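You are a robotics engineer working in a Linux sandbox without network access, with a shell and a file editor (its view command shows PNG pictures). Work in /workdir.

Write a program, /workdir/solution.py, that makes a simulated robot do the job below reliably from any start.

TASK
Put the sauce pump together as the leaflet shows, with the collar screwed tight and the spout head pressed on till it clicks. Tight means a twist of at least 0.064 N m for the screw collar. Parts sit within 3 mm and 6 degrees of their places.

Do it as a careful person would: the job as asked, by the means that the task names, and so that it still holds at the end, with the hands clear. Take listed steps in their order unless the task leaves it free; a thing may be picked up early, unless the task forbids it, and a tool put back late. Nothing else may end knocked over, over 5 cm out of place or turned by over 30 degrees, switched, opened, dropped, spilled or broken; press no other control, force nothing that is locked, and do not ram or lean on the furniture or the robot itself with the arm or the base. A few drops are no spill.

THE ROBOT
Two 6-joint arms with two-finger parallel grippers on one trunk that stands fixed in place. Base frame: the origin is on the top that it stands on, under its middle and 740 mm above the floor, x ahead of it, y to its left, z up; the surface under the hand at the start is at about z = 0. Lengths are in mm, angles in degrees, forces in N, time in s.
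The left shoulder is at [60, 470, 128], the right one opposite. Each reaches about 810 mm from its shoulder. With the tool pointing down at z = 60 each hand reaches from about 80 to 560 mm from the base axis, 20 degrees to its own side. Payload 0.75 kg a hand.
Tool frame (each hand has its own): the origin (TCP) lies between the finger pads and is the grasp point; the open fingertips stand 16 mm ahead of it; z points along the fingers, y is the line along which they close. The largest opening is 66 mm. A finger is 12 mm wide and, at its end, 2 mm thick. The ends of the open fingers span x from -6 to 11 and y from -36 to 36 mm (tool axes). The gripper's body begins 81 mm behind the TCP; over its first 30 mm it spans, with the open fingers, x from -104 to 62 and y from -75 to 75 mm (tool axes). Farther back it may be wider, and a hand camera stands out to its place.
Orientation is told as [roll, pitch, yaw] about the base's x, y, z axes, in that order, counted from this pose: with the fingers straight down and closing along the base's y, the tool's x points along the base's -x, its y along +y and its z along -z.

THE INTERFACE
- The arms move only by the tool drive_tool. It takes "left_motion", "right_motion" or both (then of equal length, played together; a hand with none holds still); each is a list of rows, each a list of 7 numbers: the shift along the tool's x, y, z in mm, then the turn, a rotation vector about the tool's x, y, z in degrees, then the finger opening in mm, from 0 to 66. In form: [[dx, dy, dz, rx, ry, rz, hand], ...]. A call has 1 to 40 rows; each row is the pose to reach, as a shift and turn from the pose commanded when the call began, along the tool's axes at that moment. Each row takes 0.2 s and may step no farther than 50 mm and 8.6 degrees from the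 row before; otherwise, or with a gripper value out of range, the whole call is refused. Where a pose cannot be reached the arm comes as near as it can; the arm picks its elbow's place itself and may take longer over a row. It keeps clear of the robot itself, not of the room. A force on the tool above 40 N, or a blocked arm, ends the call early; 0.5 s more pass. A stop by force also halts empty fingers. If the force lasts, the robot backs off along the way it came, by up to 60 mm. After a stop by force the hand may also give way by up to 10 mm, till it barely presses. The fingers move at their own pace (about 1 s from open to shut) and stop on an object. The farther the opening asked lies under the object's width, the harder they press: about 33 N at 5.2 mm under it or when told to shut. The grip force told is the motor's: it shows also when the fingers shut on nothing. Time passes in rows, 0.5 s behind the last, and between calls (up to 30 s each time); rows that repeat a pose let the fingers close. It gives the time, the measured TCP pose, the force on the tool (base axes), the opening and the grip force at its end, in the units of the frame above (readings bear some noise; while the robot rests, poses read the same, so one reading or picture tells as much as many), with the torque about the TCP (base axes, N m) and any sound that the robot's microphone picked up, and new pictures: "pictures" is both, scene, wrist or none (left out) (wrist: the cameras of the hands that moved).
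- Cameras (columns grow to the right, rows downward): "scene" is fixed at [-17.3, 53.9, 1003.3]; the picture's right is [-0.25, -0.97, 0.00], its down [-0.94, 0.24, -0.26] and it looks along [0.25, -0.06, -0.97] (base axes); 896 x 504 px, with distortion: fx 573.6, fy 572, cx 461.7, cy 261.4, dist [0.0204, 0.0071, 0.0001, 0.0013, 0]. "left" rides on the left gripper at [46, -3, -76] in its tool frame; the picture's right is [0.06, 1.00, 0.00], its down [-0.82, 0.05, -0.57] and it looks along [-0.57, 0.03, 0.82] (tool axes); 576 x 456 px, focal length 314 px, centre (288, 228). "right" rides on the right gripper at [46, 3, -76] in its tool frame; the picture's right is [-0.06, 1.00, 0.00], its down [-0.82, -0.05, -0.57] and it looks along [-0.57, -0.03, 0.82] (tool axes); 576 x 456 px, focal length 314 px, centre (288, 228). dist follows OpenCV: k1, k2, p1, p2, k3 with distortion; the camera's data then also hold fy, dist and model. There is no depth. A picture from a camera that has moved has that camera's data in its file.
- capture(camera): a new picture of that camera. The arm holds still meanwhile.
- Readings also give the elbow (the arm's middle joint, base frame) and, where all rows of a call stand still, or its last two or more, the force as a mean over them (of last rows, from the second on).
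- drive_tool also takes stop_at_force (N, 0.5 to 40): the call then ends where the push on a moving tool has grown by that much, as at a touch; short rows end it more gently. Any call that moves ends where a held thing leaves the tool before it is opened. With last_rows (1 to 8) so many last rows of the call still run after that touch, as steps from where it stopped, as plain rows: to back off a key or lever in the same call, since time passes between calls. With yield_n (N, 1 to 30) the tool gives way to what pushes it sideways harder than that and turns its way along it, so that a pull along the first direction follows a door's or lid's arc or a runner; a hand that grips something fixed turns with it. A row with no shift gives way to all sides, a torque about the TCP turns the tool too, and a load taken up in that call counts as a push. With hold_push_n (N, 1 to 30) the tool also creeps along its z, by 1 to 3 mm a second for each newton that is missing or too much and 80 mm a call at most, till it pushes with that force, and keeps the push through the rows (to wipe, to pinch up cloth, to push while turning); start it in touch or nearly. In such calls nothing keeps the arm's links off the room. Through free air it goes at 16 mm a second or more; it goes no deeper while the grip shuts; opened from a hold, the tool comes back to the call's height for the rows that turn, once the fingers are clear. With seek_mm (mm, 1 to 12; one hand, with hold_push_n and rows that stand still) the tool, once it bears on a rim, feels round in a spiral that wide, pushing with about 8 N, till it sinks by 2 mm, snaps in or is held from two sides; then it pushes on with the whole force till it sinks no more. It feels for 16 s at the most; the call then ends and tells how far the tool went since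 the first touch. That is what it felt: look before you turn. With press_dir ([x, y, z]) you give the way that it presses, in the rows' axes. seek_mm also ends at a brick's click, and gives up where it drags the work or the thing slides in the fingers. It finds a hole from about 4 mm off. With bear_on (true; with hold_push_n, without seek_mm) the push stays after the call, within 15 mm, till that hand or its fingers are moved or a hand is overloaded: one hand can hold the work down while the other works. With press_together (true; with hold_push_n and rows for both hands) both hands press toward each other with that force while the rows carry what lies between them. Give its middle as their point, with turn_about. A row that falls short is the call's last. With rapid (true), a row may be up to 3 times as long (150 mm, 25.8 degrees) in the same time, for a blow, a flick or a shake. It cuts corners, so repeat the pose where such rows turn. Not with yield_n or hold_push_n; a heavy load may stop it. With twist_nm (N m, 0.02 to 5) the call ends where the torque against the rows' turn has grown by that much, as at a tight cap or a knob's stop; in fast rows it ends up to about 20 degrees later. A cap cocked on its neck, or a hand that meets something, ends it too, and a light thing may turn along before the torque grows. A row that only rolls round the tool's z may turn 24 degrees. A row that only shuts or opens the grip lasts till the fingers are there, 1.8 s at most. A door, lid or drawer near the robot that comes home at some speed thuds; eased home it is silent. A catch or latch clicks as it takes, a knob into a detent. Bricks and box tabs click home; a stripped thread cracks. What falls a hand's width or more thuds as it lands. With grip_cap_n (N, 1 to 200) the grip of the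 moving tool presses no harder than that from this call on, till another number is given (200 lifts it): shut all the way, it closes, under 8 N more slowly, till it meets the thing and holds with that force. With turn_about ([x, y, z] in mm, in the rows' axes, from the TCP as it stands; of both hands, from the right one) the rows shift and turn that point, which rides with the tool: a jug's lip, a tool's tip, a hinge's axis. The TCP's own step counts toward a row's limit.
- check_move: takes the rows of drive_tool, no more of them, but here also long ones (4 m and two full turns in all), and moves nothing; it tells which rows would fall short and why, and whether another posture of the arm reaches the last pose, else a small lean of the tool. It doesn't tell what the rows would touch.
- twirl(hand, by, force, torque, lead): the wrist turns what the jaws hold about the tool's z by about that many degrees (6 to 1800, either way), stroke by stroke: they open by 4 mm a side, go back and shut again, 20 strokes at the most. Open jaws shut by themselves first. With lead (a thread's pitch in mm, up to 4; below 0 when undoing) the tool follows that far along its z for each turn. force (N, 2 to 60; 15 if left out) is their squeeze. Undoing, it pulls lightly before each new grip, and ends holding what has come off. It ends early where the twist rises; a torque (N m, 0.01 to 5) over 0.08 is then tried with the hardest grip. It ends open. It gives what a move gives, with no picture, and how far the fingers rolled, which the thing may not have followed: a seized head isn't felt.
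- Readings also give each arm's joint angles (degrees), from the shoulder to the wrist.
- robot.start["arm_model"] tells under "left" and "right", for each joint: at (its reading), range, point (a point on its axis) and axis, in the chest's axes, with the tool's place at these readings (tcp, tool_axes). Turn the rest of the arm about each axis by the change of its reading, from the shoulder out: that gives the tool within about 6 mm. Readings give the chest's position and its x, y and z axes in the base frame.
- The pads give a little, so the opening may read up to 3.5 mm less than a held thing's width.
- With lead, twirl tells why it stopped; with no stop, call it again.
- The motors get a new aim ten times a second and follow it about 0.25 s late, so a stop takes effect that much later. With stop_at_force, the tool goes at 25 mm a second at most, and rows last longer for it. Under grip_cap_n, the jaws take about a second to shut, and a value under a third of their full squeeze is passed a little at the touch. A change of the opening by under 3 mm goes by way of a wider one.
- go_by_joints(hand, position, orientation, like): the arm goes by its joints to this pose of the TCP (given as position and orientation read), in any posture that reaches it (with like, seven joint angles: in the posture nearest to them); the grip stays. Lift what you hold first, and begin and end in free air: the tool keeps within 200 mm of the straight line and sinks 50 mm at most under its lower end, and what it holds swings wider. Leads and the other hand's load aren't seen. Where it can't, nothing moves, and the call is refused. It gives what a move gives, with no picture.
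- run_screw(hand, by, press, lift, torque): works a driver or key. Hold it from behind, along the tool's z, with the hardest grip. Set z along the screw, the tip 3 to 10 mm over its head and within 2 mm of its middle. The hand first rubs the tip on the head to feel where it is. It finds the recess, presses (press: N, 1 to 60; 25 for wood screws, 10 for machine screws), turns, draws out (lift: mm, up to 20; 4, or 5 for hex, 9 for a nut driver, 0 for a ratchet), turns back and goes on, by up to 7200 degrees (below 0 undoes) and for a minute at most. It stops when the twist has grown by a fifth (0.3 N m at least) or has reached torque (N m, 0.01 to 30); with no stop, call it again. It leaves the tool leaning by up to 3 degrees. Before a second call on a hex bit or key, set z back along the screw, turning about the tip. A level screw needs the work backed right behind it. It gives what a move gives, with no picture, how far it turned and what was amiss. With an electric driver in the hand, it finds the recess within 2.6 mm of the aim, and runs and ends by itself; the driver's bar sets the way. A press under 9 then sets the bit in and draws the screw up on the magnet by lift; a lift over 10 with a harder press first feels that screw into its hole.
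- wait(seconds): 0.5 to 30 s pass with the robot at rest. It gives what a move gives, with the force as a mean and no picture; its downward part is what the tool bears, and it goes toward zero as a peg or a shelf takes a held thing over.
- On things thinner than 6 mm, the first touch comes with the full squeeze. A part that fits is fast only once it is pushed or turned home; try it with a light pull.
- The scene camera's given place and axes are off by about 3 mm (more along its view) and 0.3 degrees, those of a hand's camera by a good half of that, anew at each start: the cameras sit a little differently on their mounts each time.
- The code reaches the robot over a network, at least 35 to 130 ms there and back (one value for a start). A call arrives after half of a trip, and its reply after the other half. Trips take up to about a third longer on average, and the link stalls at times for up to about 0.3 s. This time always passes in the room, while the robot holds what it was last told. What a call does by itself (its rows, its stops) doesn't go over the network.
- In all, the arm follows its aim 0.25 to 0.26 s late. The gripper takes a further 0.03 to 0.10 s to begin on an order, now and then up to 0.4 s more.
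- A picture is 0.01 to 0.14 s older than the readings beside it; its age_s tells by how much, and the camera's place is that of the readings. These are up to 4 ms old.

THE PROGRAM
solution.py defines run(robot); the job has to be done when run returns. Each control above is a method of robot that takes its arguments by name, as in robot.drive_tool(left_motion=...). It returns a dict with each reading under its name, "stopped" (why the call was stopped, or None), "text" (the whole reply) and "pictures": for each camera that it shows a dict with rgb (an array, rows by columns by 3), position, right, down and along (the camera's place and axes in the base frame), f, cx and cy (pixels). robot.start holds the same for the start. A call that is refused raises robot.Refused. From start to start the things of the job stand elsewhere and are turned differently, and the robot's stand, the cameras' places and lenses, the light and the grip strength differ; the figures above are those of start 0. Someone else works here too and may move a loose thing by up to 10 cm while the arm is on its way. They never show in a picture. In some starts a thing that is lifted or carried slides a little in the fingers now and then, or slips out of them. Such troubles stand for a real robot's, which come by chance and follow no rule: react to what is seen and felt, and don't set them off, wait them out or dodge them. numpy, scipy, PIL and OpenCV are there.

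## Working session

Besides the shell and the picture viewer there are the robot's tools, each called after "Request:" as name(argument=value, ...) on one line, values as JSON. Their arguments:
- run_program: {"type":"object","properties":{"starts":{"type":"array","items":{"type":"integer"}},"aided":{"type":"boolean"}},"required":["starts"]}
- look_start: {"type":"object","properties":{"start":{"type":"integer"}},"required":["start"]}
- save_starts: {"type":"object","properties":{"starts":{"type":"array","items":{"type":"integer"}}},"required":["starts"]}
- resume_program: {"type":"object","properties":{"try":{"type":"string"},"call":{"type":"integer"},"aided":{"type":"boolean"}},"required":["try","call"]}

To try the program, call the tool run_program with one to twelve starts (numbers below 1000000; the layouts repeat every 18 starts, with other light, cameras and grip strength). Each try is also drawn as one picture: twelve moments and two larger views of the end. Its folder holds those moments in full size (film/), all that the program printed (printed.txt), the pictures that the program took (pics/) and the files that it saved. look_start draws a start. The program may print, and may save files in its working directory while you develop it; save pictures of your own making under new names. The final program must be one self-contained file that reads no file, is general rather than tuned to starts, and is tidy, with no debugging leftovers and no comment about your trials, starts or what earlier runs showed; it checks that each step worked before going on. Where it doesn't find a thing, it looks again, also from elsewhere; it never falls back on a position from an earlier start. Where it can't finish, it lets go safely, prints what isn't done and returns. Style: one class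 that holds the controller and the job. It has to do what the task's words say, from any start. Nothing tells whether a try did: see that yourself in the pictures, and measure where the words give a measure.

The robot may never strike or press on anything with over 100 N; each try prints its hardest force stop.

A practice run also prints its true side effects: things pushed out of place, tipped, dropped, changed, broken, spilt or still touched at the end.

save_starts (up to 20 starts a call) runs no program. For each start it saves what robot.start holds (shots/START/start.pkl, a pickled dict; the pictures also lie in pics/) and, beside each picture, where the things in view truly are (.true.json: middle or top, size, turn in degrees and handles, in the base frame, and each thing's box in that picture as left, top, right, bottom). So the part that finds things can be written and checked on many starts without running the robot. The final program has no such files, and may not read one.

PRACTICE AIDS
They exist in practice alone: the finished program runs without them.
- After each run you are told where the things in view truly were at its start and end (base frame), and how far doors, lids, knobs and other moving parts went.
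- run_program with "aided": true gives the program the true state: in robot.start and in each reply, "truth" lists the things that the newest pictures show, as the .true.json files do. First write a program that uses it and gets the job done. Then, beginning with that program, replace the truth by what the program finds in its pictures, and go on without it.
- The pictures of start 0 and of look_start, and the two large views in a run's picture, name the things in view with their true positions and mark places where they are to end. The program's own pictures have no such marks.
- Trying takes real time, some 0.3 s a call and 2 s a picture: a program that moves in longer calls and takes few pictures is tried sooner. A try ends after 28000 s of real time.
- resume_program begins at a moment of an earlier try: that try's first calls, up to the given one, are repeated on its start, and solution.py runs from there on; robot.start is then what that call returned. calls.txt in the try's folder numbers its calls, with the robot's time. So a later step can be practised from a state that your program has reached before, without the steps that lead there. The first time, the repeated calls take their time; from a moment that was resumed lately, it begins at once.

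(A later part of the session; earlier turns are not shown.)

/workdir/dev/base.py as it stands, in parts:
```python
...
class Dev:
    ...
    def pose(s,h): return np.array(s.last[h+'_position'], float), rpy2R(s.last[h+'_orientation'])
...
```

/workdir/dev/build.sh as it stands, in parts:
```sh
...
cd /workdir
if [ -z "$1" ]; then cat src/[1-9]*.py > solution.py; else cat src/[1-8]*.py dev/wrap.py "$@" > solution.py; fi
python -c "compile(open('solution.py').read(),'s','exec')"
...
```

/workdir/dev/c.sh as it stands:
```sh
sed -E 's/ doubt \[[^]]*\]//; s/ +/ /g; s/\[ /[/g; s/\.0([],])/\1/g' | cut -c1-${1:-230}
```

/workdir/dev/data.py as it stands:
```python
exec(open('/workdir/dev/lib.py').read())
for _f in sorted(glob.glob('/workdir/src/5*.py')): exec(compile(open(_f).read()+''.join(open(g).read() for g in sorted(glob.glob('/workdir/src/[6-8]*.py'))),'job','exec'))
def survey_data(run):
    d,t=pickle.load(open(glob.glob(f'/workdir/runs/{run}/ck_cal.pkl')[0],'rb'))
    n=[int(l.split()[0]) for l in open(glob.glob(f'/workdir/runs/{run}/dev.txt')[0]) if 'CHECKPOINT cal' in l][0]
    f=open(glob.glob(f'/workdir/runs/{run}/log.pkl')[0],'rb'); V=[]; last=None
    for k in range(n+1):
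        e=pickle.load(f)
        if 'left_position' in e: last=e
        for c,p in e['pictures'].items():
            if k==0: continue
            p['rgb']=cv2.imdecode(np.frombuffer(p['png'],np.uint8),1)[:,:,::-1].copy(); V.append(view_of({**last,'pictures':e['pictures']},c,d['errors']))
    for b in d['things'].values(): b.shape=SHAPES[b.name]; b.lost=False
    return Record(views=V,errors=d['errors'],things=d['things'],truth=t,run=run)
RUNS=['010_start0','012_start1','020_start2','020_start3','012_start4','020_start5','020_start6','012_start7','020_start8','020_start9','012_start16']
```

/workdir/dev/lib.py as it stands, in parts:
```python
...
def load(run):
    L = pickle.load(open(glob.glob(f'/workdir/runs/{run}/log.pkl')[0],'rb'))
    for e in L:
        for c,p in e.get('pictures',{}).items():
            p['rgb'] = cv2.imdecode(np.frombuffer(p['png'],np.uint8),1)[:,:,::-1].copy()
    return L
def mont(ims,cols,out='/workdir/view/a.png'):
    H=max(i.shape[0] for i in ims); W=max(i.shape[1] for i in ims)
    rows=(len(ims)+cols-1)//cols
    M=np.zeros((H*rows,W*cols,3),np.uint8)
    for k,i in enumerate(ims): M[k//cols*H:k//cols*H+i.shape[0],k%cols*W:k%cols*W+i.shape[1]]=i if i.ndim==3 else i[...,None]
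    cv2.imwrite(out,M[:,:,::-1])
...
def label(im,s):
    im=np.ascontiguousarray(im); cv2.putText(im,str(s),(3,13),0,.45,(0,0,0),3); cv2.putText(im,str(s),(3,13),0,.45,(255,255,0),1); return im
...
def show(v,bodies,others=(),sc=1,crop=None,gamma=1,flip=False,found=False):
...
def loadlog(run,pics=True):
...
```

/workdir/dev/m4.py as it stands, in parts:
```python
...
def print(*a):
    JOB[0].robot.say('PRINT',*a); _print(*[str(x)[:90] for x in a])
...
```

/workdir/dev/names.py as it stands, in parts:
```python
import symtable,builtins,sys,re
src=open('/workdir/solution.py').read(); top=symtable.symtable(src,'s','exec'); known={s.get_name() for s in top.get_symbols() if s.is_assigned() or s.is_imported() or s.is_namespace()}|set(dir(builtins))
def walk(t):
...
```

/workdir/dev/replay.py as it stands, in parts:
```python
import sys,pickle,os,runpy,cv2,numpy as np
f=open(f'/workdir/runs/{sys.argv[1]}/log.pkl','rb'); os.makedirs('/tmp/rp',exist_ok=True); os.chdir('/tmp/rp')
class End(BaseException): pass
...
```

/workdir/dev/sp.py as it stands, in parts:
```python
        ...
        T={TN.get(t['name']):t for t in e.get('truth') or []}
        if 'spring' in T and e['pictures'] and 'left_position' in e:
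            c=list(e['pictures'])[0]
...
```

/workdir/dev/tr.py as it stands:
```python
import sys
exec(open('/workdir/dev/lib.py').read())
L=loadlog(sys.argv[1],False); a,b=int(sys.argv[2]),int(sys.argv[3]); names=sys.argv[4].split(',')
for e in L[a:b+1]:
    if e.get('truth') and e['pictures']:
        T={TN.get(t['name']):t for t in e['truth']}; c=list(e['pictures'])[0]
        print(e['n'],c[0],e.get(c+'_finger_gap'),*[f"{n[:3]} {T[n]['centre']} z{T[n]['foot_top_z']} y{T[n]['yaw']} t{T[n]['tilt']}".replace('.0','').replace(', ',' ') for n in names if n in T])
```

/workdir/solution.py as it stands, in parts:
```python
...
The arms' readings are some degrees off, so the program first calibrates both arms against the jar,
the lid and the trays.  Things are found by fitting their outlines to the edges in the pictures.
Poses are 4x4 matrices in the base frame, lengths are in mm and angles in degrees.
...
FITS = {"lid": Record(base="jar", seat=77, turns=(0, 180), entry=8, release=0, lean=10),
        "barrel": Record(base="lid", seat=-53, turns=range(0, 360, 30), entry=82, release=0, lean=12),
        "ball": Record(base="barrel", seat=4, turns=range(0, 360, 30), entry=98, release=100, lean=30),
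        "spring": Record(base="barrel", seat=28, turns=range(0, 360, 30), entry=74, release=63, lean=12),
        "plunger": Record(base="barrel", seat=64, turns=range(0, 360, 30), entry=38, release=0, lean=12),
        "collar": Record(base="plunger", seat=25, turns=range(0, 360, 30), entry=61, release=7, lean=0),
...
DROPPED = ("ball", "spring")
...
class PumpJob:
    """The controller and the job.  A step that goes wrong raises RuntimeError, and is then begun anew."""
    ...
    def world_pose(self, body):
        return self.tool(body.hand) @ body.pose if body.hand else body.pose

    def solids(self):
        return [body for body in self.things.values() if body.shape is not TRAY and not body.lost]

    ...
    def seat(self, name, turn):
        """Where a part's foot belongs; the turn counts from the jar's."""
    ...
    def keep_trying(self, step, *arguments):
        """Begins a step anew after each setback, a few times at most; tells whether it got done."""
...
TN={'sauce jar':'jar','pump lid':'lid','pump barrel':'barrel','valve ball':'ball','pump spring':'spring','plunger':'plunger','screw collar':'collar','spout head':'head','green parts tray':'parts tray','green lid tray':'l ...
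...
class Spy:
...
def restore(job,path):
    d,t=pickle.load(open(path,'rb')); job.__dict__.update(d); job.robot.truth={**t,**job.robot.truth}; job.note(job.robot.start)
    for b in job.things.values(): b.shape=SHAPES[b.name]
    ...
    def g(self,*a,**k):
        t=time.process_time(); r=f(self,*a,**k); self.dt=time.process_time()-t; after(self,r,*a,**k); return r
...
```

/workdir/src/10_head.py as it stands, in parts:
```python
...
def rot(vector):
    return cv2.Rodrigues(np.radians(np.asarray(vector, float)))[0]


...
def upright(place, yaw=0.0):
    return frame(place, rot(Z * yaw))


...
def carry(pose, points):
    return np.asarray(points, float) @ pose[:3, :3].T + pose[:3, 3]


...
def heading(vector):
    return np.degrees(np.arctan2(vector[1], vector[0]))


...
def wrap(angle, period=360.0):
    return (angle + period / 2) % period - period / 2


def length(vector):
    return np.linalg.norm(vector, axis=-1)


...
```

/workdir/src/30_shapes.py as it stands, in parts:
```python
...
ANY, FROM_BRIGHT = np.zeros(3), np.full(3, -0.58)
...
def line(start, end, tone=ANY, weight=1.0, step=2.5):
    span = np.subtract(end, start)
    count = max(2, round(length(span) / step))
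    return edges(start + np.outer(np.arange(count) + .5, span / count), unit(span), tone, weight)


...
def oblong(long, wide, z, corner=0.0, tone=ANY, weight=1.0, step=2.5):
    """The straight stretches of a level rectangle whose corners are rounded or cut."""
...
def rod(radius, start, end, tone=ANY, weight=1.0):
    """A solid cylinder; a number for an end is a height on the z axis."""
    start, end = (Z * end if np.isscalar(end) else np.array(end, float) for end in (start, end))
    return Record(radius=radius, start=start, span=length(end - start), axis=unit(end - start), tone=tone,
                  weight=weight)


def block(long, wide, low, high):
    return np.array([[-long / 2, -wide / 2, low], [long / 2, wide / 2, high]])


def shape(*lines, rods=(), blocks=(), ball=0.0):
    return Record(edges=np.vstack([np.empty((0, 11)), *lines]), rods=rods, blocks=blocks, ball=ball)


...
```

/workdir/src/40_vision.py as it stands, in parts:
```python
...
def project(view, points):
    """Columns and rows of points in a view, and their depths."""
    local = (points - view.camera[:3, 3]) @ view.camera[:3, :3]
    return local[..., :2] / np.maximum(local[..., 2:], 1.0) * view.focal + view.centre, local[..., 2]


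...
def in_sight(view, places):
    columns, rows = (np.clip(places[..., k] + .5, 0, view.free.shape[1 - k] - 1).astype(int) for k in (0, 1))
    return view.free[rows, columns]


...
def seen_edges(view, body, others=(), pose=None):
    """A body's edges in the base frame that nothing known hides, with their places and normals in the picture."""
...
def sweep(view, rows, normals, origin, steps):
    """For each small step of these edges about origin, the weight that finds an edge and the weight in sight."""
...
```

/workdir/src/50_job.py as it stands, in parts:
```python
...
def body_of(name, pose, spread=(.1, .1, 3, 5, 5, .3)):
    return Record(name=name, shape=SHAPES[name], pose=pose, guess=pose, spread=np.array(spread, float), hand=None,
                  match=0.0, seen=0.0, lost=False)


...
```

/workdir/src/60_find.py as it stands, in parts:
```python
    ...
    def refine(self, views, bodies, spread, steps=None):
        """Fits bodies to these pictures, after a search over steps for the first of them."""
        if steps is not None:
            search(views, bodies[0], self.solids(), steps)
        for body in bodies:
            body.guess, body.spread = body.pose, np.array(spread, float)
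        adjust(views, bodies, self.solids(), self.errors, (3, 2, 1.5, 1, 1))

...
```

```bash
cd /workdir; awk '$1>=299 && $1<=380' runs/025_start6/dev.txt | grep -v "sight_pump lid" | bash dev/c.sh 190 | head -50
```

```text
299 sight_pump barrel by [-0. -0.1 -0. -0.1 -0.1 0. ] m0.67 s61 at [368. 137. 24.5] yaw65 tilt0.0 barrel:[368, 138, 75] z[24, 126] yaw-176.0 tilt0
299 peek 4 wall 34 flange 52 glint 56 ring 76 core 14
299 DONE spring:[368, 137, 70] z[52, 88] yaw52.0 tilt0 
299 CHECKPOINT spring
299 plan plunger left 0.6 22 [66. 7. 111. -2. 60. 52.] [368. 137. 88.] t0.3
301 sight plunger by [0. 0.1 -0. -0.2 0.1 2.3] m0.54 s99 at [210.7 145. 2.3] yaw0 tilt0.1 plunger:[211, 146, 43] z[0, 86] yaw-89.0 tilt0
304 sight plunger by [-0. 0.1 -0. 0.2 0. 1.3] m0.63 s107 at [210.9 145.1 1.3] yaw0 tilt0.1 plunger:[211, 146, 43] z[0, 86] yaw-89.0 tilt0
308 sight plunger by [-0. 0.1 0. -0.2 0.3 1.5] m0.64 s114 at [210.7 145.4 1.5] yaw0 tilt0.1 plunger:[211, 146, 43] z[0, 86] yaw-89.0 tilt0
309 pinch plunger gap 10.8
311 check_hold plunger by [-0.6 0.1 -0. 0. 0.7 -0.1] m0.54 s79 at [208.8 144.5 32.6] yaw-0 tilt0.6 in [3.6 0.7 77.4] plunger:[208, 145, 74] z[31, 118] yaw-89.0 tilt0
315 check_hold plunger by [0.4 -0. 0. 0.1 -0.4 0.4] m0.49 s76 at [387.7 120.5 148.8] yaw-25 tilt0.3 in [3.7 0.3 77.8] plunger:[387, 122, 191] z[148, 234] yaw-116.0 tilt1
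315 sight_pump barrel by [0.2 -0.1 0. 0.2 0.2 0. ] m0.60 s78 at [368.5 137. 24.3] yaw65 tilt0.3 barrel:[368, 138, 75] z[24, 126] yaw-176.0 tilt0
317 check_hold plunger by [0.3 0.2 -0. -0. -0.2 -0.1] m0.51 s81 at [367.9 137.2 128.6] yaw-25 tilt0.2 in [3.7 0.1 89.7] plunger:[367, 139, 182] z[139, 225] yaw-116.0 tilt0
317 sight_pump barrel by [0.3 0. 0. 0.1 0.4 0.1] m0.59 s169 at [368.8 137.4 24.3] yaw65 tilt0.5 barrel:[368, 138, 75] z[24, 126] yaw-176.0 tilt0
332 ease plunger FREE h-3.8 hop [0. 0.] off [0. 0.6] [0.6 0.3] last [0.2 0.5] Fz -1 3 4 1 4 1 2 0 -0 3 2 3
343 lower plunger from 32.2 to -7.6 off [1.9 -0.9] F[2.3 -4.3 14. ] gap10.5
343 PRINT Setback: the plunger didn't go into its place.
350 check_hold plunger by [0. -0.3 -0. 0.2 -0.1 -0.1] m0.48 s87 at [388.7 119.4 142.3] yaw-25 tilt0.9 in [4.1 -0. 97.6] plunger:[388, 122, 201] z[158, 244] yaw-118.0 tilt0
350 sight_pump barrel by [-0.1 -0.2 -0. 0. 1. 0. ] m0.60 s70 at [368.9 138.6 24.2] yaw65 tilt0.7 barrel:[368, 139, 75] z[24, 126] yaw-175.0 tilt0
352 check_hold plunger by [-0.2 0.2 -0. 0.3 0.2 0.1] m0.49 s88 at [368.1 137. 142.4] yaw-25 tilt0.2 in [4.3 0.1 97.8] plunger:[367, 138, 201] z[157, 244] yaw-118.0 tilt1
352 sight_pump barrel by [0.3 -0.1 0. 0.1 0.5 0.1] m0.58 s155 at [369.2 139.2 24.4] yaw65 tilt1.0 barrel:[368, 139, 75] z[24, 126] yaw-175.0 tilt0
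367 ease plunger FREE h-5.4 hop [0. 0.] off [-0.2 0.2] [0.4 0.8] last [0.5 -1. ] Fz 1 -1 3 4 4 4 4 3 0 2 4 2
378 lower plunger from 30.6 to -9.2 off [0.3 -0.2] F[0.7 -0.5 2.4] gap10.5
378 PRINT Setback: the plunger didn't go into its place.
```

```bash
cd /workdir; export OMP_NUM_THREADS=1; cat > /tmp/b.py <<'EOF'
exec(open('/workdir/dev/data.py').read())
ims=[]
for run in ['025_start0','025_start2','025_start4','025_start5']:
    S=survey_data(run); b=S.things['barrel']; c=carry(b.pose,75*Z); opts=[]
    for v in S.views:
        if v.name=='scene': continue
        p,d=project(v,c); e=v.camera[:3,3]-c
        if d>50 and 40<p[0]<536 and 40<p[1]<416 and in_sight(v,p): opts.append((np.degrees(np.arctan2(e[2],length(e[:2]))),d,v))
    for el,d,v in sorted(opts,key=lambda o:o[0]+o[1]/15)[:3]:
        w=int(314*110/d); im=show(v,[],sc=1,crop=(c,w),flip=True); ims.append(label(cv2.resize(im,(260,260),interpolation=cv2.INTER_CUBIC),'%s el%.0f d%.0f rel%.0f'%(run[9:],el,d,wrap(S.truth['barrel']['yaw']-heading(v.camera[:3,3]-c),90))))
mont(ims,6)
EOF
python /tmp/b.py; grep -h -A12 '"pump barrel"' shots/0/pics/*scene*.true.json | tr -d '\n ' | cut -c1-400
```

```text
{"time_s":0.0,"things":[{"name":"saucejar","centre":[347.0,107.0,43.0],"size":[190.0,110.0,85.0],"yaw":130.0,"tilt":0,"foot_top_z":[0.0,85.0],"box":[321,151,437,278]},{"name":"pumplid","centre":[322.0,347.0,19.0],"size":[196.0,116.0,29.0],"yaw":-1.0,"tilt":0,"foot_top_z":[4.0,33.0],"box":[221,209,297,327]},{"name":"pumpbarrel","centre":[316.0,-279.0,51.0],"size":[48.0,48.0,102.0],"yaw":141.0,"tilt
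```

View /workdir/view/a.png

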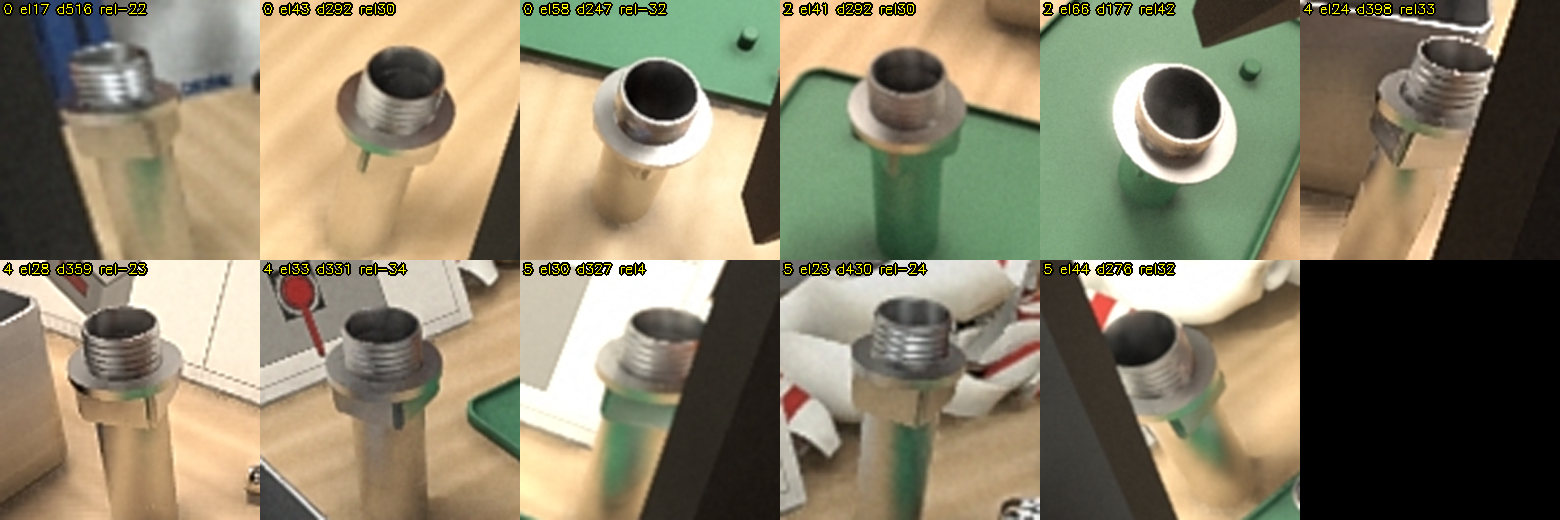

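```bash
cd /workdir; export OMP_NUM_THREADS=1; cat > dev/rp2.py <<'EOF'
# rp2.py RUN checkpoint hookfile [solution]: replays a run from a checkpoint on, with hooks
import sys,pickle,os,cv2,numpy as np
RUN,ck,hook=sys.argv[1:4]; D=f'/workdir/runs/{RUN}'; f=open(D+'/log.pkl','rb'); os.makedirs('/tmp/rp/'+RUN,exist_ok=True)
src=open(sys.argv[4] if len(sys.argv)>4 else D+'/solution.py').read(); hook=open(hook).read(); os.chdir('/tmp/rp/'+RUN)
N=[int(l.split()[0]) for l in open(D+'/dev.txt') if l.split()[1:3]==['CHECKPOINT',ck]][-1]
class End(BaseException): pass
def nxt(dec=True):
    try: e=pickle.load(f)
    except EOFError: raise End
    for p in e['pictures'].values():
        png=p.pop('png'); p['rgb']=cv2.imdecode(np.frombuffer(png,np.uint8),1)[:,:,::-1].copy()
    return e
for k in range(N+1):
    e=nxt()
    if 'left_position' in e: last=e
class R:
    class Refused(Exception): pass
    start=last
    def __getattr__(s,n):
        def call(**kw):
            e=nxt()
            if e['call']!=n or set(e['kw'])!=set(kw) or kw.get('pictures')!=e['kw'].get('pictures'): sys.stdout.write(f'DIVERGED at {e["n"]}\n'); raise End
            return e
        return call
exec(compile(src,'solution','exec'))
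def put(s,name,kw,r):
    for t in r.get('truth') or []: s.truth[TN.get(t['name'],t['name'])]=t
    s.now={TN.get(t['name']):t for t in r.get('truth') or []}
Spy.put=put; snap=checkpoint=lambda *a,**k:None; out=_print; _print=lambda *a:None
exec(compile(hook,'hook','exec'))
job=PumpJob(Spy(R())); JOB[:]=[job]; restore(job,f'{D}/ck_{ck}.pkl'); job.robot.n=N
try: all(job.keep_trying(job.fit,n) for n in FITS if n not in job.built)
except End: pass
if 'finish' in globals(): finish()
EOF
cat > /tmp/h1.py <<'EOF'
import copy
DATA=[]; _ch=PumpJob.check_hold
def ch(s,p,v):
    if p.name not in DROPPED:
        w=copy.copy(v); w.maps=None; rgb=w.rgb; w.rgb=cv2.imencode('.png',rgb)[1]; w.free=np.packbits(w.free)
        DATA.append(Record(run=RUN,n=s.robot.n,who=sys._getframe(1).f_code.co_name,view=w,part=copy.copy(p),others=[copy.copy(b) for b in s.solids() if b is not p],errors=s.errors,truth=s.robot.now.get(p.name)))
    _ch(s,p,v)
PumpJob.check_hold=ch
_ti=PumpJob.turn_in
def ti(s,p,g,h):
    mv=s.move; log=[]
    def move(*x,**k):
        mv(*x,**k); w=s.world_pose(p); log.append((*(w[:3,3]+65*w[:3,2]-g[:3,3]-65*Z),*(w[:2,3]-g[:2,3]),s.reply[p.hand+'_ft_force'][2]))
    s.move=move
    try: r=_ti(s,p,g,h)
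    finally: del s.move
    log=np.array(log); out(RUN[4:],s.robot.n,'%.1f->%.1f'%(h,r[1]),'goal-seat',(g-s.seat('barrel',0))[:2,3].round(1),'square off',*[log[k,:2].round(1) for k in np.linspace(0,len(log)-1-(r[1]<8)*4,5).astype(int)],'z',log[:,2].round(1)[::4],'F%.0f'%log[:,5].mean())
    return r
PumpJob.turn_in=ti
def finish(): pickle.dump(DATA,open(f'/tmp/hold_{RUN}.pkl','wb'))
EOF
time (ls runs | grep ^025 | xargs -P2 -I{} python dev/rp2.py {} cal /tmp/h1.py 2>&1 | bash dev/c.sh 220)
```

```text
start0 210 17.4->17.4 goal-seat [0.8 -1. ] square off [1. -0.1] [1.1 -0.4] [0.1 -0.3] [1.5 -0.9] [-1.5 -1.3] z [17.6 17.7 17.6 17.4 16.9 16.4 17.2 17.4 17.5] F1
start0 250 16.8->16.8 goal-seat [1.1 0.7] square off [3.1 -0.7] [2.8 -1.1] [-0.3 -1.5] [-0.3 -3.1] [3.2 -1.8] z [17.1 17.1 16.9 17.1 14.4 14.7 16.4 16.7 16.9] F2
start0 408 12.7->12.7 goal-seat [0.8 -1. ] square off [1. -1.1] [-0. -0.5] [-1.5 -1.6] [-1.9 -2.8] [-2.1 -1.4] z [13.6 13. 12. 12.1 12.3 12.3 12.6 12.5 12.2] F-3
start0 450 9.2->9.2 goal-seat [1.1 0.7] square off [-0.6 -3.6] [-0.3 -3.4] [-0.2 -1.9] [1.3 -0.2] [2.1 1.3] z [9.4 9.3 9.6 9.5 9.7 10.1 10.1 9.9 10.2] F1
start0 546 9.2->9.2 goal-seat [0.5 -2.5] square off [1. 0.3] [1.2 0.9] [0.4 0.9] [1.7 0.3] [1.3 0.8] z [9.9 10.8 9.7 9.5 6.9 8.6 9.2 9.4 9.2] F-2
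start0 648 12.7->12.7 goal-seat [0. 0.] square off [0.4 -1.2] [-2. -1.8] [-0.7 -1. ] [2.3 -2. ] [-2.8 -1.2] z [12.8 12.9 12.9 13.1 11.3 12.5 12.5 12.9 12.9] F1
start0 689 13.8->13.8 goal-seat [-1.1 -0.7] square off [0.2 -2.8] [3.1 -1.6] [1.3 -2.2] [2.5 -2.9] [5.2 -0.5] z [13.9 13.8 13.6 13.7 12.3 11.4 12.6 13.6 13.4] F1
start1 186 16.1->16.1 goal-seat [0. 0.] square off [1. -1.5] [2.5 -2.8] [1.6 -2.5] [0.7 0.9] [0.9 0.8] z [16.3 16.3 16.6 16.4 16.5 16.2 15.7 14.9 15.4] F5
start1 202 13.2->-2.9 goal-seat [1.3 0.1] square off [1.1 -0.1] [1.4 -1. ] [1. -1.8] [0.4 -1.5] [0.2 -2.3] z [13.2 10.1 -2.9] F4
start2 193 17.2->14.4 goal-seat [0. 0.] square off [0. 0.4] [0.4 -3.1] [-0.2 -4.6] [-2.4 -1. ] [-0.8 -2.3] z [17.2 17.2 17.5 17.5 17.6 17.4 17.6 17.5 14.4] F6
start2 227 10.5->-6.7 goal-seat [1.2 -0.5] square off [-0.7 -3. ] [-0.7 -3. ] [-0.8 -2.8] [-0.8 -2.8] [-2.8 -1.8] z [9.5 -4.5] F4
start4 162 17.3->17.3 goal-seat [0. 0.] square off [1.1 -0.6] [1.9 -1.6] [0.1 0.4] [0.8 -1. ] [1.7 0.2] z [17.5 17.9 17.8 15.1 15.2 17.6 18. 17.7 18.1] F-0
start4 192 17.4->1.1 goal-seat [1. 0.8] square off [-0.7 -0.1] [-0.8 -1.2] [-0.8 -1.2] [-1.3 -1.9] [-0.6 -1.3] z [17.5 17.4 17.5 17.6 14.9 1.6] F1
start6 178 17.0->0.9 goal-seat [1. -0.8] square off [2.1 -0.8] [2.1 -0.9] [1.9 -1.3] [1.8 -1.5] [-0.6 -0. ] z [16.8 17. 8.2] F8
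start5 186 17.2->17.2 goal-seat [0. 0.] square off [-0.2 -1.6] [0.1 -3.3] [-1.3 -4.3] [-2.8 -1.7] [-3. -0.7] z [16.3 16.6 17.6 17.2 17.1 17.1 17.2 16.9 16.3] F2
start5 201 9.3->-6.1 goal-seat [-0.9 -0.9] square off [0.5 0.5] [0.5 0.5] [0.5 0.5] [0.5 0.5] [1.1 0.3] z [6.9 -5.1] F2
start5 274 16.7->16.7 goal-seat [0. 0.] square off [1.9 -1.5] [1.9 -0.6] [0.9 -2.6] [4.2 -1.4] [3.3 -1.2] z [16.6 16.7 15.9 15.5 16.8 16.7 17. 17.1 16.9] F-1
start5 310 16.5->-0.0 goal-seat [1.1 0.7] square off [1.6 -2.6] [1. -2.6] [0.4 -2.3] [1.3 -2. ] [-0.4 -1. ] z [16.3 16.4 16.4 16.5 16.5 16.6 13.1] F2
start7 177 17.1->0.9 goal-seat [0. 0.] square off [0.6 -1.1] [0.9 -1.3] [2.1 -2.6] [2.2 -2.3] [1.2 0.3] z [16.9 16.8 5.8] F7
start9 185 16.7->0.5 goal-seat [0.6 1.2] square off [1. 1.3] [2.3 -0.4] [1.1 0.5] [2.5 -1.2] [1.2 -0.1] z [16.8 16.5 16.7 16.5 16.5 16.6 13.5 0.5] F-1
real	2m27.389s
user	4m18.047s
sys	0m13.528s
```

```bash
cd /workdir; export OMP_NUM_THREADS=1; cat > /tmp/b.py <<'EOF'
exec(open('/workdir/dev/data.py').read())
out=[]
for run in ['024_start3','024_start10','024_start14']+['025_start%d'%k for k in (0,1,2,4,5,6,7,8,9)]:
    S=survey_data(run); b=S.things['barrel']; c=carry(b.pose,75*Z)
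    j=PumpJob.__new__(PumpJob); j.things=S.things; j.fixtures={}; j.errors=S.errors
    for v in S.views:
        if v.name=='scene': continue
        p,d=project(v,c); e=v.camera[:3,3]-c; el=np.degrees(np.arctan2(e[2],length(e[:2])))
        if 50<d<400 and 40<p[0]<536 and 40<p[1]<416 and in_sight(v,p) and el<52:
            bb=body_of('barrel',b.pose); j.refine([v],[bb],(.1,.1,.1,1,1,.3))
            if bb.match>.4 and bb.seen>60: out.append(Record(run=run,view=v,pose=upright(bb.pose[:3,3],S.truth['barrel']['yaw']),el=el,d=d))
pickle.dump(out,open('/tmp/sq.pkl','wb')); print(len(out))
EOF
python /tmp/b.py; cat > /tmp/b2.py <<'EOF'
exec(open('/workdir/dev/data.py').read())
O=pickle.load(open('/tmp/sq.pkl','rb'))
def sc(form,o,turn=0):
    b=Record(shape=form,pose=o.pose@upright(0*Z,turn),hand=None); rows,pl,n=seen_edges(o.view,b); return sweep(o.view,rows,n,0,np.zeros((1,6)))[:,0]
fl=[rod(24,83.6,86.4,weight=0),rod(16,0,68,weight=0)]
for a in (32,33,34,35,36,37):
    print(a,*['%.0f:%.2f'%(z,np.divide(*sum(sc(shape(oblong(a,a,z,3,step=1.5),rods=fl,blocks=[block(a,a,z,84)]),o) for o in O))) for z in (65,66,67,68,69,70,71)])
for a in (33,34,35,36,37):
    print(a,*['c%.1f:%.2f'%(c,np.divide(*sum(sc(shape(*[line(rot(Z*t)@[a/2,s*(a/2-c),69],rot(Z*t)@[a/2,s*(a/2-c),83],step=1.5) for t in (0,90,180,270) for s in (1,-1)],rods=fl,blocks=[block(a,a-2*c,68,84),block(a-2*c,a,68,84)]),o) for o in O))) for c in (.5,1,1.5,2,2.5,3,4)])
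EOF
python /tmp/b2.py
```

```text
25
32 65:0.25 66:0.31 67:0.34 68:0.33 69:0.29 70:0.25 71:0.22
33 65:0.22 66:0.29 67:0.33 68:0.35 69:0.32 70:0.28 71:0.24
34 65:0.18 66:0.25 67:0.31 68:0.35 69:0.35 70:0.31 71:0.27
35 65:0.16 66:0.21 67:0.28 68:0.34 69:0.36 70:0.34 71:0.29
36 65:0.13 66:0.17 67:0.24 68:0.30 69:0.35 70:0.35 71:0.32
37 65:0.11 66:0.14 67:0.20 68:0.27 69:0.32 70:0.34 71:0.33
33 c0.5:0.55 c1.0:0.55 c1.5:0.55 c2.0:0.54 c2.5:0.53 c3.0:0.51 c4.0:0.44
34 c0.5:0.55 c1.0:0.56 c1.5:0.56 c2.0:0.57 c2.5:0.56 c3.0:0.55 c4.0:0.48
35 c0.5:0.52 c1.0:0.54 c1.5:0.56 c2.0:0.57 c2.5:0.57 c3.0:0.57 c4.0:0.52
36 c0.5:0.47 c1.0:0.49 c1.5:0.52 c2.0:0.54 c2.5:0.56 c3.0:0.56 c4.0:0.53
37 c0.5:0.40 c1.0:0.42 c1.5:0.46 c2.0:0.49 c2.5:0.51 c3.0:0.53 c4.0:0.53
```

```bash
cd /workdir; export OMP_NUM_THREADS=1; cat > /tmp/b3.py <<'EOF'
exec(open('/workdir/dev/data.py').read())
O=pickle.load(open('/tmp/sq.pkl','rb'))
def mk(a=35,c=2.3,z=68.5,w=1):
    return shape(oblong(a,a,z,c,step=1.5),*[line(rot(Z*t)@[a/2,s*(a/2-c),z],rot(Z*t)@[a/2,s*(a/2-c),83],ANY,w,step=1.5) for t in (0,90,180,270) for s in (1,-1)],rods=[rod(24,83.6,86.4,weight=0),rod(16,0,z,weight=0)],blocks=[block(a,a-2*c,z,84),block(a-2*c,a,z,84)])
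T=np.arange(-45,45,1.5); F=mk(); import collections; R=collections.defaultdict(list)
for o in O:
    r=[]
    for t in T:
        b=Record(shape=F,pose=o.pose@upright(0*Z,t),hand=None); rows,pl,n=seen_edges(o.view,b); r.append(sweep(o.view,rows,n,0,np.zeros((1,6)))[:,0])
    r=np.array(r); R[o.run].append((r,o))
for run,L in R.items():
    def best(r):
        s=(r[:,0]-.3*r[:,1])/np.sqrt(r[:,1]+30); k=s.argmax(); far=abs(wrap(T-T[k],90))>10
        return '%.1f (%.1f/%.1f)'%(T[k],s[k],s[far].max())
    print(run,'ALL',best(sum(r for r,o in L)),'|',*['el%.0f d%.0f %s'%(o.el,o.d,best(r)) for r,o in L])
EOF
python /tmp/b3.py
```

```text
024_start3 ALL 0.0 (1.5/0.6) | el39 d299 0.0 (1.5/0.6)
024_start10 ALL -1.5 (2.9/1.0) | el50 d223 0.0 (0.2/-0.3) el29 d355 -1.5 (1.5/0.8) el25 d397 -3.0 (2.6/1.6) el42 d294 -1.5 (1.1/0.2)
024_start14 ALL -1.5 (2.4/0.8) | el29 d358 -3.0 (0.8/0.1) el26 d397 0.0 (1.9/0.9) el43 d294 -1.5 (0.7/0.1) el25 d377 0.0 (1.0/0.5)
025_start0 ALL -1.5 (1.2/0.3) | el43 d292 -1.5 (1.2/0.3)
025_start2 ALL -1.5 (0.6/0.2) | el41 d292 -1.5 (0.6/0.2)
025_start4 ALL -1.5 (3.5/1.8) | el33 d331 -1.5 (2.3/1.4) el24 d398 1.5 (1.5/0.5) el28 d359 -1.5 (1.8/1.0) el48 d281 -6.0 (0.8/0.3)
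025_start5 ALL 3.0 (1.5/0.5) | el44 d276 0.0 (1.5/0.8) el52 d259 7.5 (0.9/-0.0)
025_start6 ALL -1.5 (1.1/0.6) | el36 d317 -1.5 (1.1/0.6)
025_start7 ALL 0.0 (1.2/0.4) | el39 d285 0.0 (1.2/0.4)
025_start8 ALL 0.0 (2.9/0.9) | el26 d366 -1.5 (2.0/0.7) el40 d301 3.0 (0.5/0.2) el36 d307 0.0 (1.1/0.5) el46 d247 -3.0 (1.8/0.5)
025_start9 ALL 0.0 (1.4/0.3) | el42 d284 1.5 (1.2/0.6) el51 d266 0.0 (0.8/0.1)
```

```bash
cd /workdir; for s in 2 4 5 7 8 9 1; do echo "== $s"; grep -E "(ease|lower) (plunger|collar|head)" runs/025_start$s/dev.txt | bash dev/c.sh 135 | sed 's/ gap.*//'; done
```

```text
== 2
421 lower plunger from 14.0 to -0.9 off [0.8 3.1] F[0.1 2.7 13.7]
459 ease plunger FREE h-3.0 hop [0. 0.] off [0. 0.6] [0.6 0.3] last [-0.2 0.3] Fz -0 2 -2 3 3 3 3 3 -2 1 1 3
469 lower plunger from 33.0 to -0.5 off [1.3 -2.6] F[1.5 -2. 15.9]
500 lower collar from 14.0 to -0.0 off [0.2 1.1] F[-0.6 -0.7 11.9]
542 ease collar FREE h-3.7 hop [0. 0.] off [-0.1 -0.3] [0.4 0.1] last [-0.4 -0.1] Fz 1 -2 0 2 1 0 2 2 -2 1 3 3
554 lower collar from 55.3 to 12.3 off [-0.4 -2.2] F[1.6 -2.7 13.6]
561 lower collar from 16.5 to 12.7 off [-0.2 -2.3] F[-0.8 -1. 14.2]
569 lower collar from 16.8 to 5.9 off [1.6 -1.7] F[1.2 -0.9 11.9]
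614 lower head from 14.0 to 0.2 off [2.1 3.7] F[-0.1 -0.8 17.7]
656 ease head FREE h-2.1 hop [0. 0.] off [0.1 0.4] [0.4 0.4] last [-0.7 0.3] Fz 4 3 4 -1 2 3 3 4 -0 -0 2 3
659 lower head from 10.9 to 5.1 off [0.8 -1.5] F[2.8 -7.6 9.9]
663 lower head from 1.1 to 0.5 off [0.8 -1.3] F[2.3 -4.7 15. ]
== 4
303 lower plunger from 14.0 to -1.1 off [2.1 -0.1] F[0.4 -0.1 11.7]
343 ease plunger FREE h-5.3 hop [0. 0.] off [-0.4 -0.1] [0.3 0.3] last [-0.5 -0.1] Fz 3 3 2 2 3 3 2 2 3 3 3 3
352 lower plunger from 30.7 to -0.3 off [1.4 -1.5] F[2.5 -3.2 15.5]
379 lower collar from 14.0 to 0.3 off [0.9 2.2] F[-0.2 -0.9 10.3]
416 ease collar FREE h-5.5 hop [0. 0.] off [-0.1 0.3] [0.4 0.1] last [-0. 0.3] Fz 2 2 4 3 3 3 3 2 2 3 2 3
429 lower collar from 53.5 to 5.9 off [0.7 -0.7] F[1.3 -1.2 14.5]
466 lower head from 14.0 to 0.5 off [-0.6 1.1] F[0.7 0.4 14.9]
501 ease head FREE h-6.6 hop [0. 0.] off [-0.3 -0.1] [0.2 0.4] last [-0.5 -0.4] Fz 3 3 3 3 2 2 4 3 4 4 5 4
504 lower head from 6.4 to 1.0 off [1.2 -0.9] F[1.8 -3.2 14.9]
== 5
499 ease plunger FREE h-7.8 hop [0. 0.] off [-0.2 0.4] [0.4 0.1] last [0.4 0.3] Fz 3 3 2 3 3 2 2 2 2 3 2 2
508 lower plunger from 28.2 to -0.3 off [0.5 -2.3] F[2.4 -3. 12. ]
538 lower collar from 14.0 to -0.0 off [0.8 2.7] F[-0.1 -1.6 10.5]
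575 ease collar FREE h-7.0 hop [0. 0.] off [0. 0.3] [0.4 0.2] last [0.1 0.2] Fz 2 2 3 2 3 3 2 3 2 3 3 2
588 lower collar from 52.0 to 5.9 off [0.5 -0.8] F[-0.3 -0.7 12.2]
644 ease head FREE h-4.8 hop [0. 0.] off [-0.3 -0.1] [0.3 0.6] last [-0.7 0.8] Fz 2 3 0 2 2 1 3 3 5 -4 -0 1
648 lower head from 8.2 to 0.5 off [-0.2 -1.8] F[1.9 -5.2 12.5]
== 7
340 ease plunger FREE h-5.8 hop [0. 0.] off [-0.2 0.3] [0.4 0.5] last [-0.5 -0.1] Fz 4 -1 1 1 3 2 3 2 3 3 2 2
350 lower plunger from 30.2 to -0.8 off [2.1 -2.6] F[2.8 -1.4 15.1]
378 lower collar from 14.0 to 0.6 off [0.7 1.2] F[0.5 2.1 14.7]
414 ease collar FREE h-6.1 hop [0. 0.] off [-0.1 0.1] [0.3 0.2] last [0.6 0.6] Fz 3 3 2 2 3 3 1 2 2 2 3 3
427 lower collar from 52.9 to 6.1 off [-0.3 -0.4] F[1.2 -1.9 12.4]
468 lower head from 14.0 to 0.6 off [0.5 1.2] F[-0.8 0.1 13.6]
504 ease head FREE h-5.7 hop [0. 0.] off [-0.3 0.1] [0.2 0.3] last [-0.3 0.8] Fz 2 2 2 3 3 -0 3 3 3 3 4 4
508 lower head from 7.3 to 0.6 off [0.8 -1.9] F[2.6 -3.4 16.1]
== 8
294 lower plunger from 14.0 to -0.7 off [0.8 2.3] F[0.3 2.6 10.8]
325 ease plunger TOUCH h5.9 hop [0. 0.] off [-0.4 0.8] [0.5 0.2] last [-0.7 0.8] Fz -1 -4 3
344 ease plunger FREE h-6.8 hop [-1.3 0. ] off [0. 0.4] [0.5 0.3] last [-0.4 0.6] Fz 2 2 2 3 2 3 2 1 3 4 2 2
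353 lower plunger from 29.2 to -0.5 off [1.6 -1.6] F[3.7 -5.5 9.1]
387 lower collar from 14.0 to -0.4 off [0.3 0.9] F[0.5 -0.2 15. ]
421 ease collar TOUCH h6.7 hop [0. 0.] off [0.5 0.1] [0.5 0.1] last [-0. 0.2] Fz -3 3
436 ease collar FREE h-4.9 hop [-1.3 -0. ] off [0.1 0.2] [0.7 0.5] last [-0.3 0. ] Fz 0 3 -0 2 2 2 -1 -2 -1 2 3 3
448 lower collar from 54.1 to 12.8 off [2.4 -1.6] F[0.8 -2.2 15.1]
454 lower collar from 12.1 to 11.6 off [1.5 -3.7] F[1.5 -2.7 17.7]
460 lower collar from 15.1 to 13.0 off [0. -5.4] F[3.4 -4. 13.9]
467 lower collar from 14.0 to 6.4 off [1.5 -1.6] F[-0.9 0.8 15.1]
506 lower head from 14.0 to -0.0 off [0.2 2.2] F[0. -1.2 11.2]
549 ease head FREE h-3.7 hop [0. 0.] off [-0.5 0.4] [0.7 0.4] last [-0.9 0.3] Fz 2 4 -1 3 3 2 2 0 3 5 -0 0
552 lower head from 9.3 to 5.5 off [1. -1.1] F[4.9 -7.5 9.3]
556 lower head from 1.5 to 0.9 off [0.8 -1. ] F[4.7 -4.4 14.5]
== 9
319 ease plunger FREE h-3.0 hop [0. 0.] off [-0.4 -0.1] [0.6 0.8] last [-0.8 0.2] Fz 4 2 5 4 4 3 -3 -4 -3 3 4 4
330 lower plunger from 33.0 to -0.7 off [0.6 2. ] F[5. 9.8 9.2]
356 lower collar from 14.0 to 0.3 off [-1.7 -0.9] F[-0.9 -2.3 19. ]
383 ease collar TOUCH h5.3 hop [0. 0.] off [0.1 0.4] [0.1 0.3] last [0.2 0.8] Fz 1 -2 5
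392 ease collar TOUCH h6.2 hop [-1.3 0. ] off [-0.1 0.3] [0. 0.2] last [-0.1 0.5] Fz -1 -2 4
402 ease collar TOUCH h5.6 hop [1.3 -0. ] off [0.7 0.9] [0.4 0.1] last [0.2 0.9] Fz -1 -4 4
421 ease collar FREE h-7.7 hop [-0.6 1.1] off [0.1 0.5] [0.3 0.2] last [0.7 0.2] Fz 3 1 3 5 4 5 4 3 4 4 1 4
435 lower collar from 51.3 to 7.0 off [0.6 0.6] F[3.8 -6.2 8.4]
506 ease head TOUCH h0.9 hop [0. 0.] off [-0. -0.2] [0.5 0.4] last [-0.8 0.3] Fz -0 4 5 -2 5 4 -0 6 7
508 lower head from 13.9 to 15.7 off [0.9 1.2] F[5.3 11. 9.3]
528 ease head FREE h-1.4 hop [-1.3 -0. ] off [0.1 -0.3] [0.6 0.5] last [1.1 0.4] Fz 1 4 5 4 1 2 4 6 5 0 -5 -6
531 lower head from 11.6 to 7.2 off [0.6 0.8] F[4.2 9.2 9.8]
534 lower head from 3.2 to 6.1 off [1.1 1.3] F[1.6 4.9 13.8]
552 ease head TOUCH h0.6 hop [1.3 0. ] off [-0.6 -0.5] [0.4 0.6] last [-1.2 0.3] Fz 5 5 2 4 4 4 4 5 6 8
556 lower head from 13.6 to 6.8 off [1. -0.] F[4.5 10.6 7.6]
559 lower head from 2.8 to 5.4 off [1.6 0.8] F[3. 7.1 10.1]
579 ease head FREE h-5.2 hop [-0.6 1.1] off [-0.3 0.1] [0.4 0.4] last [0.6 -0.1] Fz -2 4 4 -3 3 4 5 4 4 4 4 6
582 lower head from 7.8 to 7.0 off [-0.3 0.9] F[3.3 9.8 9.7]
585 lower head from 3.0 to 5.6 off [-0.1 0.8] F[4.4 7.4 10.4]
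596 ease head TOUCH h4.4 hop [0.6 -1.1] off [0.1 0.2] [0.6 0.2] last [-0.4 -0. ] Fz 1 -1 4
601 lower head from 17.4 to 7.0 off [1.5 1. ] F[3.5 8.5 7.6]
604 lower head from 3.0 to 5.4 off [1.5 1.4] F[4.2 7.1 12.1]
623 ease head FREE h-5.2 hop [-0.7 -1.1] off [-0.1 -0.6] [0.3 0.5] last [-0.8 0.2] Fz 4 -3 3 4 4 4 4 1 0 4 3 4
626 lower head from 7.8 to 7.8 off [1.3 0.6] F[4.1 8.3 9.4]
629 lower head from 3.8 to 6.5 off [1.8 0.3] F[3.5 7.3 10.5]
649 ease head FREE h-5.1 hop [0.7 1.1] off [-0.1 -0.5] [0.4 0.2] last [0.4 -0.4] Fz 1 5 5 5 5 3 4 4 4 4 4 5
652 lower head from 7.9 to 6.6 off [-0.5 0.5] F[4.9 10.1 7.6]
655 lower head from 2.6 to 5.9 off [0.5 1.2] F[3.6 7.1 10.6]
673 ease head FREE h-5.7 hop [-2.2 -1.2] off [0.1 0.2] [0.5 0.3] last [0.2 -0.1] Fz 2 2 0 4 4 -1 4 4 4 5 -3 0
675 lower head from 7.3 to 8.1 off [0.2 1.1] F[5.5 10.2 9.1]
678 lower head from 4.1 to 6.8 off [-0. 1.6] F[3.7 6.9 11.8]
698 ease head TOUCH h-3.3 hop [2.2 1.3] off [-0. -0.4] [1. 0.2] last [-0.8 -0.4] Fz 4 4 3 -4 1 -2 -0 4 1 -1 2 5
701 lower head from 9.7 to 5.6 off [0.4 2.3] F[3.9 8. 10.6]
705 lower head from 1.6 to 1.2 off [1. 2.7] F[3.1 6.5 14.2]
== 1
324 ease plunger FREE h-6.1 hop [0. 0.] off [-0.2 -0.1] [0.2 0.2] last [-0.3 -0. ] Fz 2 3 2 2 3 3 0 3 3 3 2 2
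333 lower plunger from 29.9 to -0.4 off [0.5 -1.5] F[0.4 -1.3 14.6]
372 lower collar from 14.0 to 0.2 off [-0.8 1.2] F[-2.5 -3.4 11.4]
408 ease collar FREE h-6.9 hop [0. 0.] off [-0.3 0.3] [0.3 0.2] last [0.1 0.1] Fz 2 3 3 3 3 2 2 3 1 2 4 2
421 lower collar from 52.1 to 6.4 off [0.9 -0.4] F[-0.7 0.2 14.6]
486 lower head from 14.0 to 0.6 off [1. 1.4] F[1.7 4.3 14.1]
522 ease head FREE h-6.1 hop [0. 0.] off [-0.2 0.2] [0.3 0.2] last [-0.1 0.1] Fz 2 2 2 2 3 2 3 2 4 5 5 5
526 lower head from 6.9 to 0.2 off [0.3 -1.7] F[1.4 -1.5 19. ]
550 lower head from 1.0 to 0.5 off [0.8 -1.3] F[-0.9 -1.1 17.3]
553 lower head from -3.5 to -0.1 off [1.5 -3.2] F[-1.3 0.1 25.8]
```

```bash
cd /workdir; export OMP_NUM_THREADS=1; cat > /tmp/t.py <<'EOF'
exec(open('/workdir/dev/lib.py').read())
for run in sorted(glob.glob('/workdir/runs/02[45]*')):
    L=loadlog(os.path.basename(run),False); T={}
    for k,e in enumerate(L):
        if e['call']=='twirl':
            h=e['kw']['hand']; p=L[k-1]
            print(run[18:],k,h[0],np.array(p[h+'_position']),'d',np.array(e[h+'_position'])-p[h+'_position'],'F',np.array(p[h+'_ft_force']),np.array(e[h+'_ft_force']),'j6',p[h+'_joint angles'][6],e[h+'_joint angles'][6],'j3',p[h+'_joint angles'][3],'roll',e.get('fingers rolled'),e.get('strokes'),'t%.0f'%(e['time_s']-p['time_s']))
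EOF
python /tmp/t.py | bash dev/c.sh 200; grep "^449" runs/025_start9/dev.txt; python dev/tr.py 025_start1 405 465 jar,collar; python dev/tr.py 025_start9 425 480 jar,collar
```

```text
start10 628 l [241.5 106.9 140.7] d [1.2 -0.7 -4.8] F [-0.2 -0.7 2.2] [0.1 0.8 0.8] j6 0.0 -147.5 j3 93.9 roll 690.0 5 t77
start10 629 l [242.7 106.2 135.9] d [0.3 1.1 0.1] F [0.1 0.8 0.8] [0. -0.2 0.6] j6 -147.5 -84.0 j3 93.7 roll 39.0 2 t26
start14 429 l [263.6 102.5 139.3] d [-0.5 1.3 -7.7] F [1.6 -0.4 2.8] [-0.2 -1.2 1.1] j6 0.2 60.8 j3 88.6 roll 720.0 7 t65
start14 430 l [263.1 103.8 131.6] d [0.4 -0.4 -0.2] F [-0.2 -1.2 1.1] [-0.1 0.5 -0.2] j6 60.8 41.6 j3 89.3 roll 6.0 2 t14
start3 633 l [190.1 95.7 142.3] d [-0.1 0.9 3. ] F [1.1 -0.9 2.2] [1.2 -5. 2.1] j6 -0.3 -149.4 j3 93.3 roll 690.0 5 t68
start3 634 l [190. 96.6 145.3] d [0. 1. -2.3] F [1.2 -5. 2.1] [0. 0.6 -1.2] j6 -149.4 -5.4 j3 92.7 roll 19.0 2 t24
start1 434 l [182.6 95.9 138.8] d [1.4 -1.2 -14.8] F [-0.6 0.1 3.5] [0.3 -0.4 -0.1] j6 1.4 -46.7 j3 97.5 roll 156.0 4 t57
start1 456 l [183.1 93. 137.7] d [0.1 1.3 4.1] F [-0.1 0.4 3.3] [0.6 -3.1 1.2] j6 1.4 -0.9 j3 97.1 roll -720.0 6 t77
start1 457 l [183.2 94.3 141.8] d [1. -0.8 -2.4] F [0.6 -3.1 1.2] [0.8 -2. 1.1] j6 -0.9 0.4 j3 96.4 roll 720.0 6 t54
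start1 458 l [184.2 93.5 139.4] d [0.2 0.7 -0.1] F [0.8 -2. 1.1] [-0.2 0. -0.4] j6 0.4 -28.0 j3 96.4 roll 13.0 2 t15
start2 582 l [299.4 57.9 138.5] d [-3.2 0.6 -6.7] F [0.7 -1.3 2.2] [0.1 -1.1 0.2] j6 -0.6 -157.9 j3 73.6 roll 640.0 8 t72
start2 583 l [296.2 58.5 131.8] d [1.2 -0.1 0.6] F [0.1 -1.1 0.2] [-0.5 1.3 -0.7] j6 -157.9 -88.7 j3 74.4 roll 84.0 3 t27
start4 440 l [317.2 170.1 138.3] d [-0.3 -0.6 3.9] F [0.3 0.3 3.1] [4.1 -4.7 0.6] j6 3.2 -145.3 j3 94.5 roll 690.0 5 t76
start4 441 l [316.9 169.5 142.2] d [-0.1 0.2 -2.4] F [4.1 -4.7 0.6] [-0.7 0.9 -0.7] j6 -145.3 0.0 j3 93.4 roll 18.0 2 t25
start5 599 l [291.9 88. 136.6] d [0.5 0.2 -4.2] F [0.3 -0.6 2.3] [-2.2 4.1 -0.8] j6 5.2 -1.4 j3 84.0 roll 720.0 6 t69
start5 600 l [292.4 88.2 132.4] d [-0.6 0.4 -0.7] F [-2.2 4.1 -0.8] [-0.6 1.6 -0.3] j6 -1.4 -13.6 j3 84.2 roll 1.0 2 t15
start7 440 l [273.5 117. 138.7] d [-4.1 0. -8.8] F [0.3 -0.6 2.8] [2.6 -5.6 1.5] j6 -0.5 -160.5 j3 91.7 roll 690.0 5 t70
start7 441 l [269.4 117. 129.9] d [1.6 2.1 -1.9] F [2.6 -5.6 1.5] [1.6 -3.8 1.5] j6 -160.5 -18.3 j3 92.7 roll 23.0 2 t25
start8 477 l [350.1 74.8 138.1] d [-1. 1.2 -4.7] F [-0.2 0.1 2.2] [1.9 -2.4 0.7] j6 6.4 -151.5 j3 68.4 roll 521.0 8 t63
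start8 478 l [349.1 76. 133.4] d [0.9 0.7 0.7] F [1.9 -2.4 0.7] [2.9 -3.2 1.6] j6 -151.5 -83.8 j3 68.8 roll 202.0 5 t46
start9 449 l [320.9 25.4 141.9] d [-1.3 2.5 29.6] F [6.7 -10.8 1.5] [-1.1 0.9 -1.8] j6 -0.7 -161.6 j3 53.7 roll 204.0 4 t56
start9 469 l [318.9 26.5 142.3] d [-1.5 0.8 -12. ] F [4.7 -8.6 1.5] [4.5 -7.7 1.5] j6 -0.3 -152.2 j3 54.2 roll 404.0 7 t86
start9 470 l [317.4 27.3 130.3] d [5. 2.6 -3.2] F [4.5 -7.7 1.5] [-1.2 2.1 -0.4] j6 -152.2 -116.3 j3 57.0 roll 23.0 2 t25
449   >> twirl stopped: the force on the tool changed by as much as was asked; the commanded pose is now the measured one | fingers rolled: 204.0 | strokes: 4
427 l 66.0 jar [185 103 43] z[0 85] y-94 t0 col [187 101 128] z[119 136] y-40 t0
438 l 66.0 jar [188 97 43] z[0 85] y-97 t0 col [187 97 127] z[118 135] y168 t0
440 l 66.0 jar [188 97 43] z[0 85] y-97 t0 col [187 97 127] z[118 135] y168 t0
444 l 66.0 jar [188 97 43] z[0 85] y-97 t0 col [187 97 127] z[118 135] y168 t0
446 l 66.0 jar [188 97 43] z[0 85] y-97 t0 col [187 97 127] z[118 135] y168 t0
450 l 66.0 jar [188 97 43] z[0 85] y-97 t0 col [187 97 127] z[118 135] y168 t0
462 l 63.4 jar [188 97 43] z[0 85] y-97 t0 col [188 98 122] z[113 130] y153 t0
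464 l 63.4 jar [188 97 43] z[0 85] y-97 t0 col [188 98 122] z[113 130] y153 t0
442 l 66.0 jar [317 17 43] z[0 85] y138 t0 col [318 18 128] z[119 136] y166 t0
455 l 66.0 jar [317 17 43] z[0 85] y138 t0 col [318 18 126] z[118 135] y-36 t0
457 l 66.0 jar [317 17 43] z[0 85] y138 t0 col [318 18 126] z[118 135] y-36 t0
462 l 66.0 jar [317 17 43] z[0 85] y138 t0 col [318 18 126] z[118 135] y-36 t0
474 l 66.0 jar [315 20 43] z[0 85] y138 t0 col [313 21 123] z[114 131] y-75 t0
476 l 66.0 jar [315 20 43] z[0 85] y138 t0 col [313 21 123] z[114 131] y-75 t0
479 r 56.1 jar [315 20 43] z[0 85] y138 t0 col [313 21 123] z[114 131] y-75 t0
```

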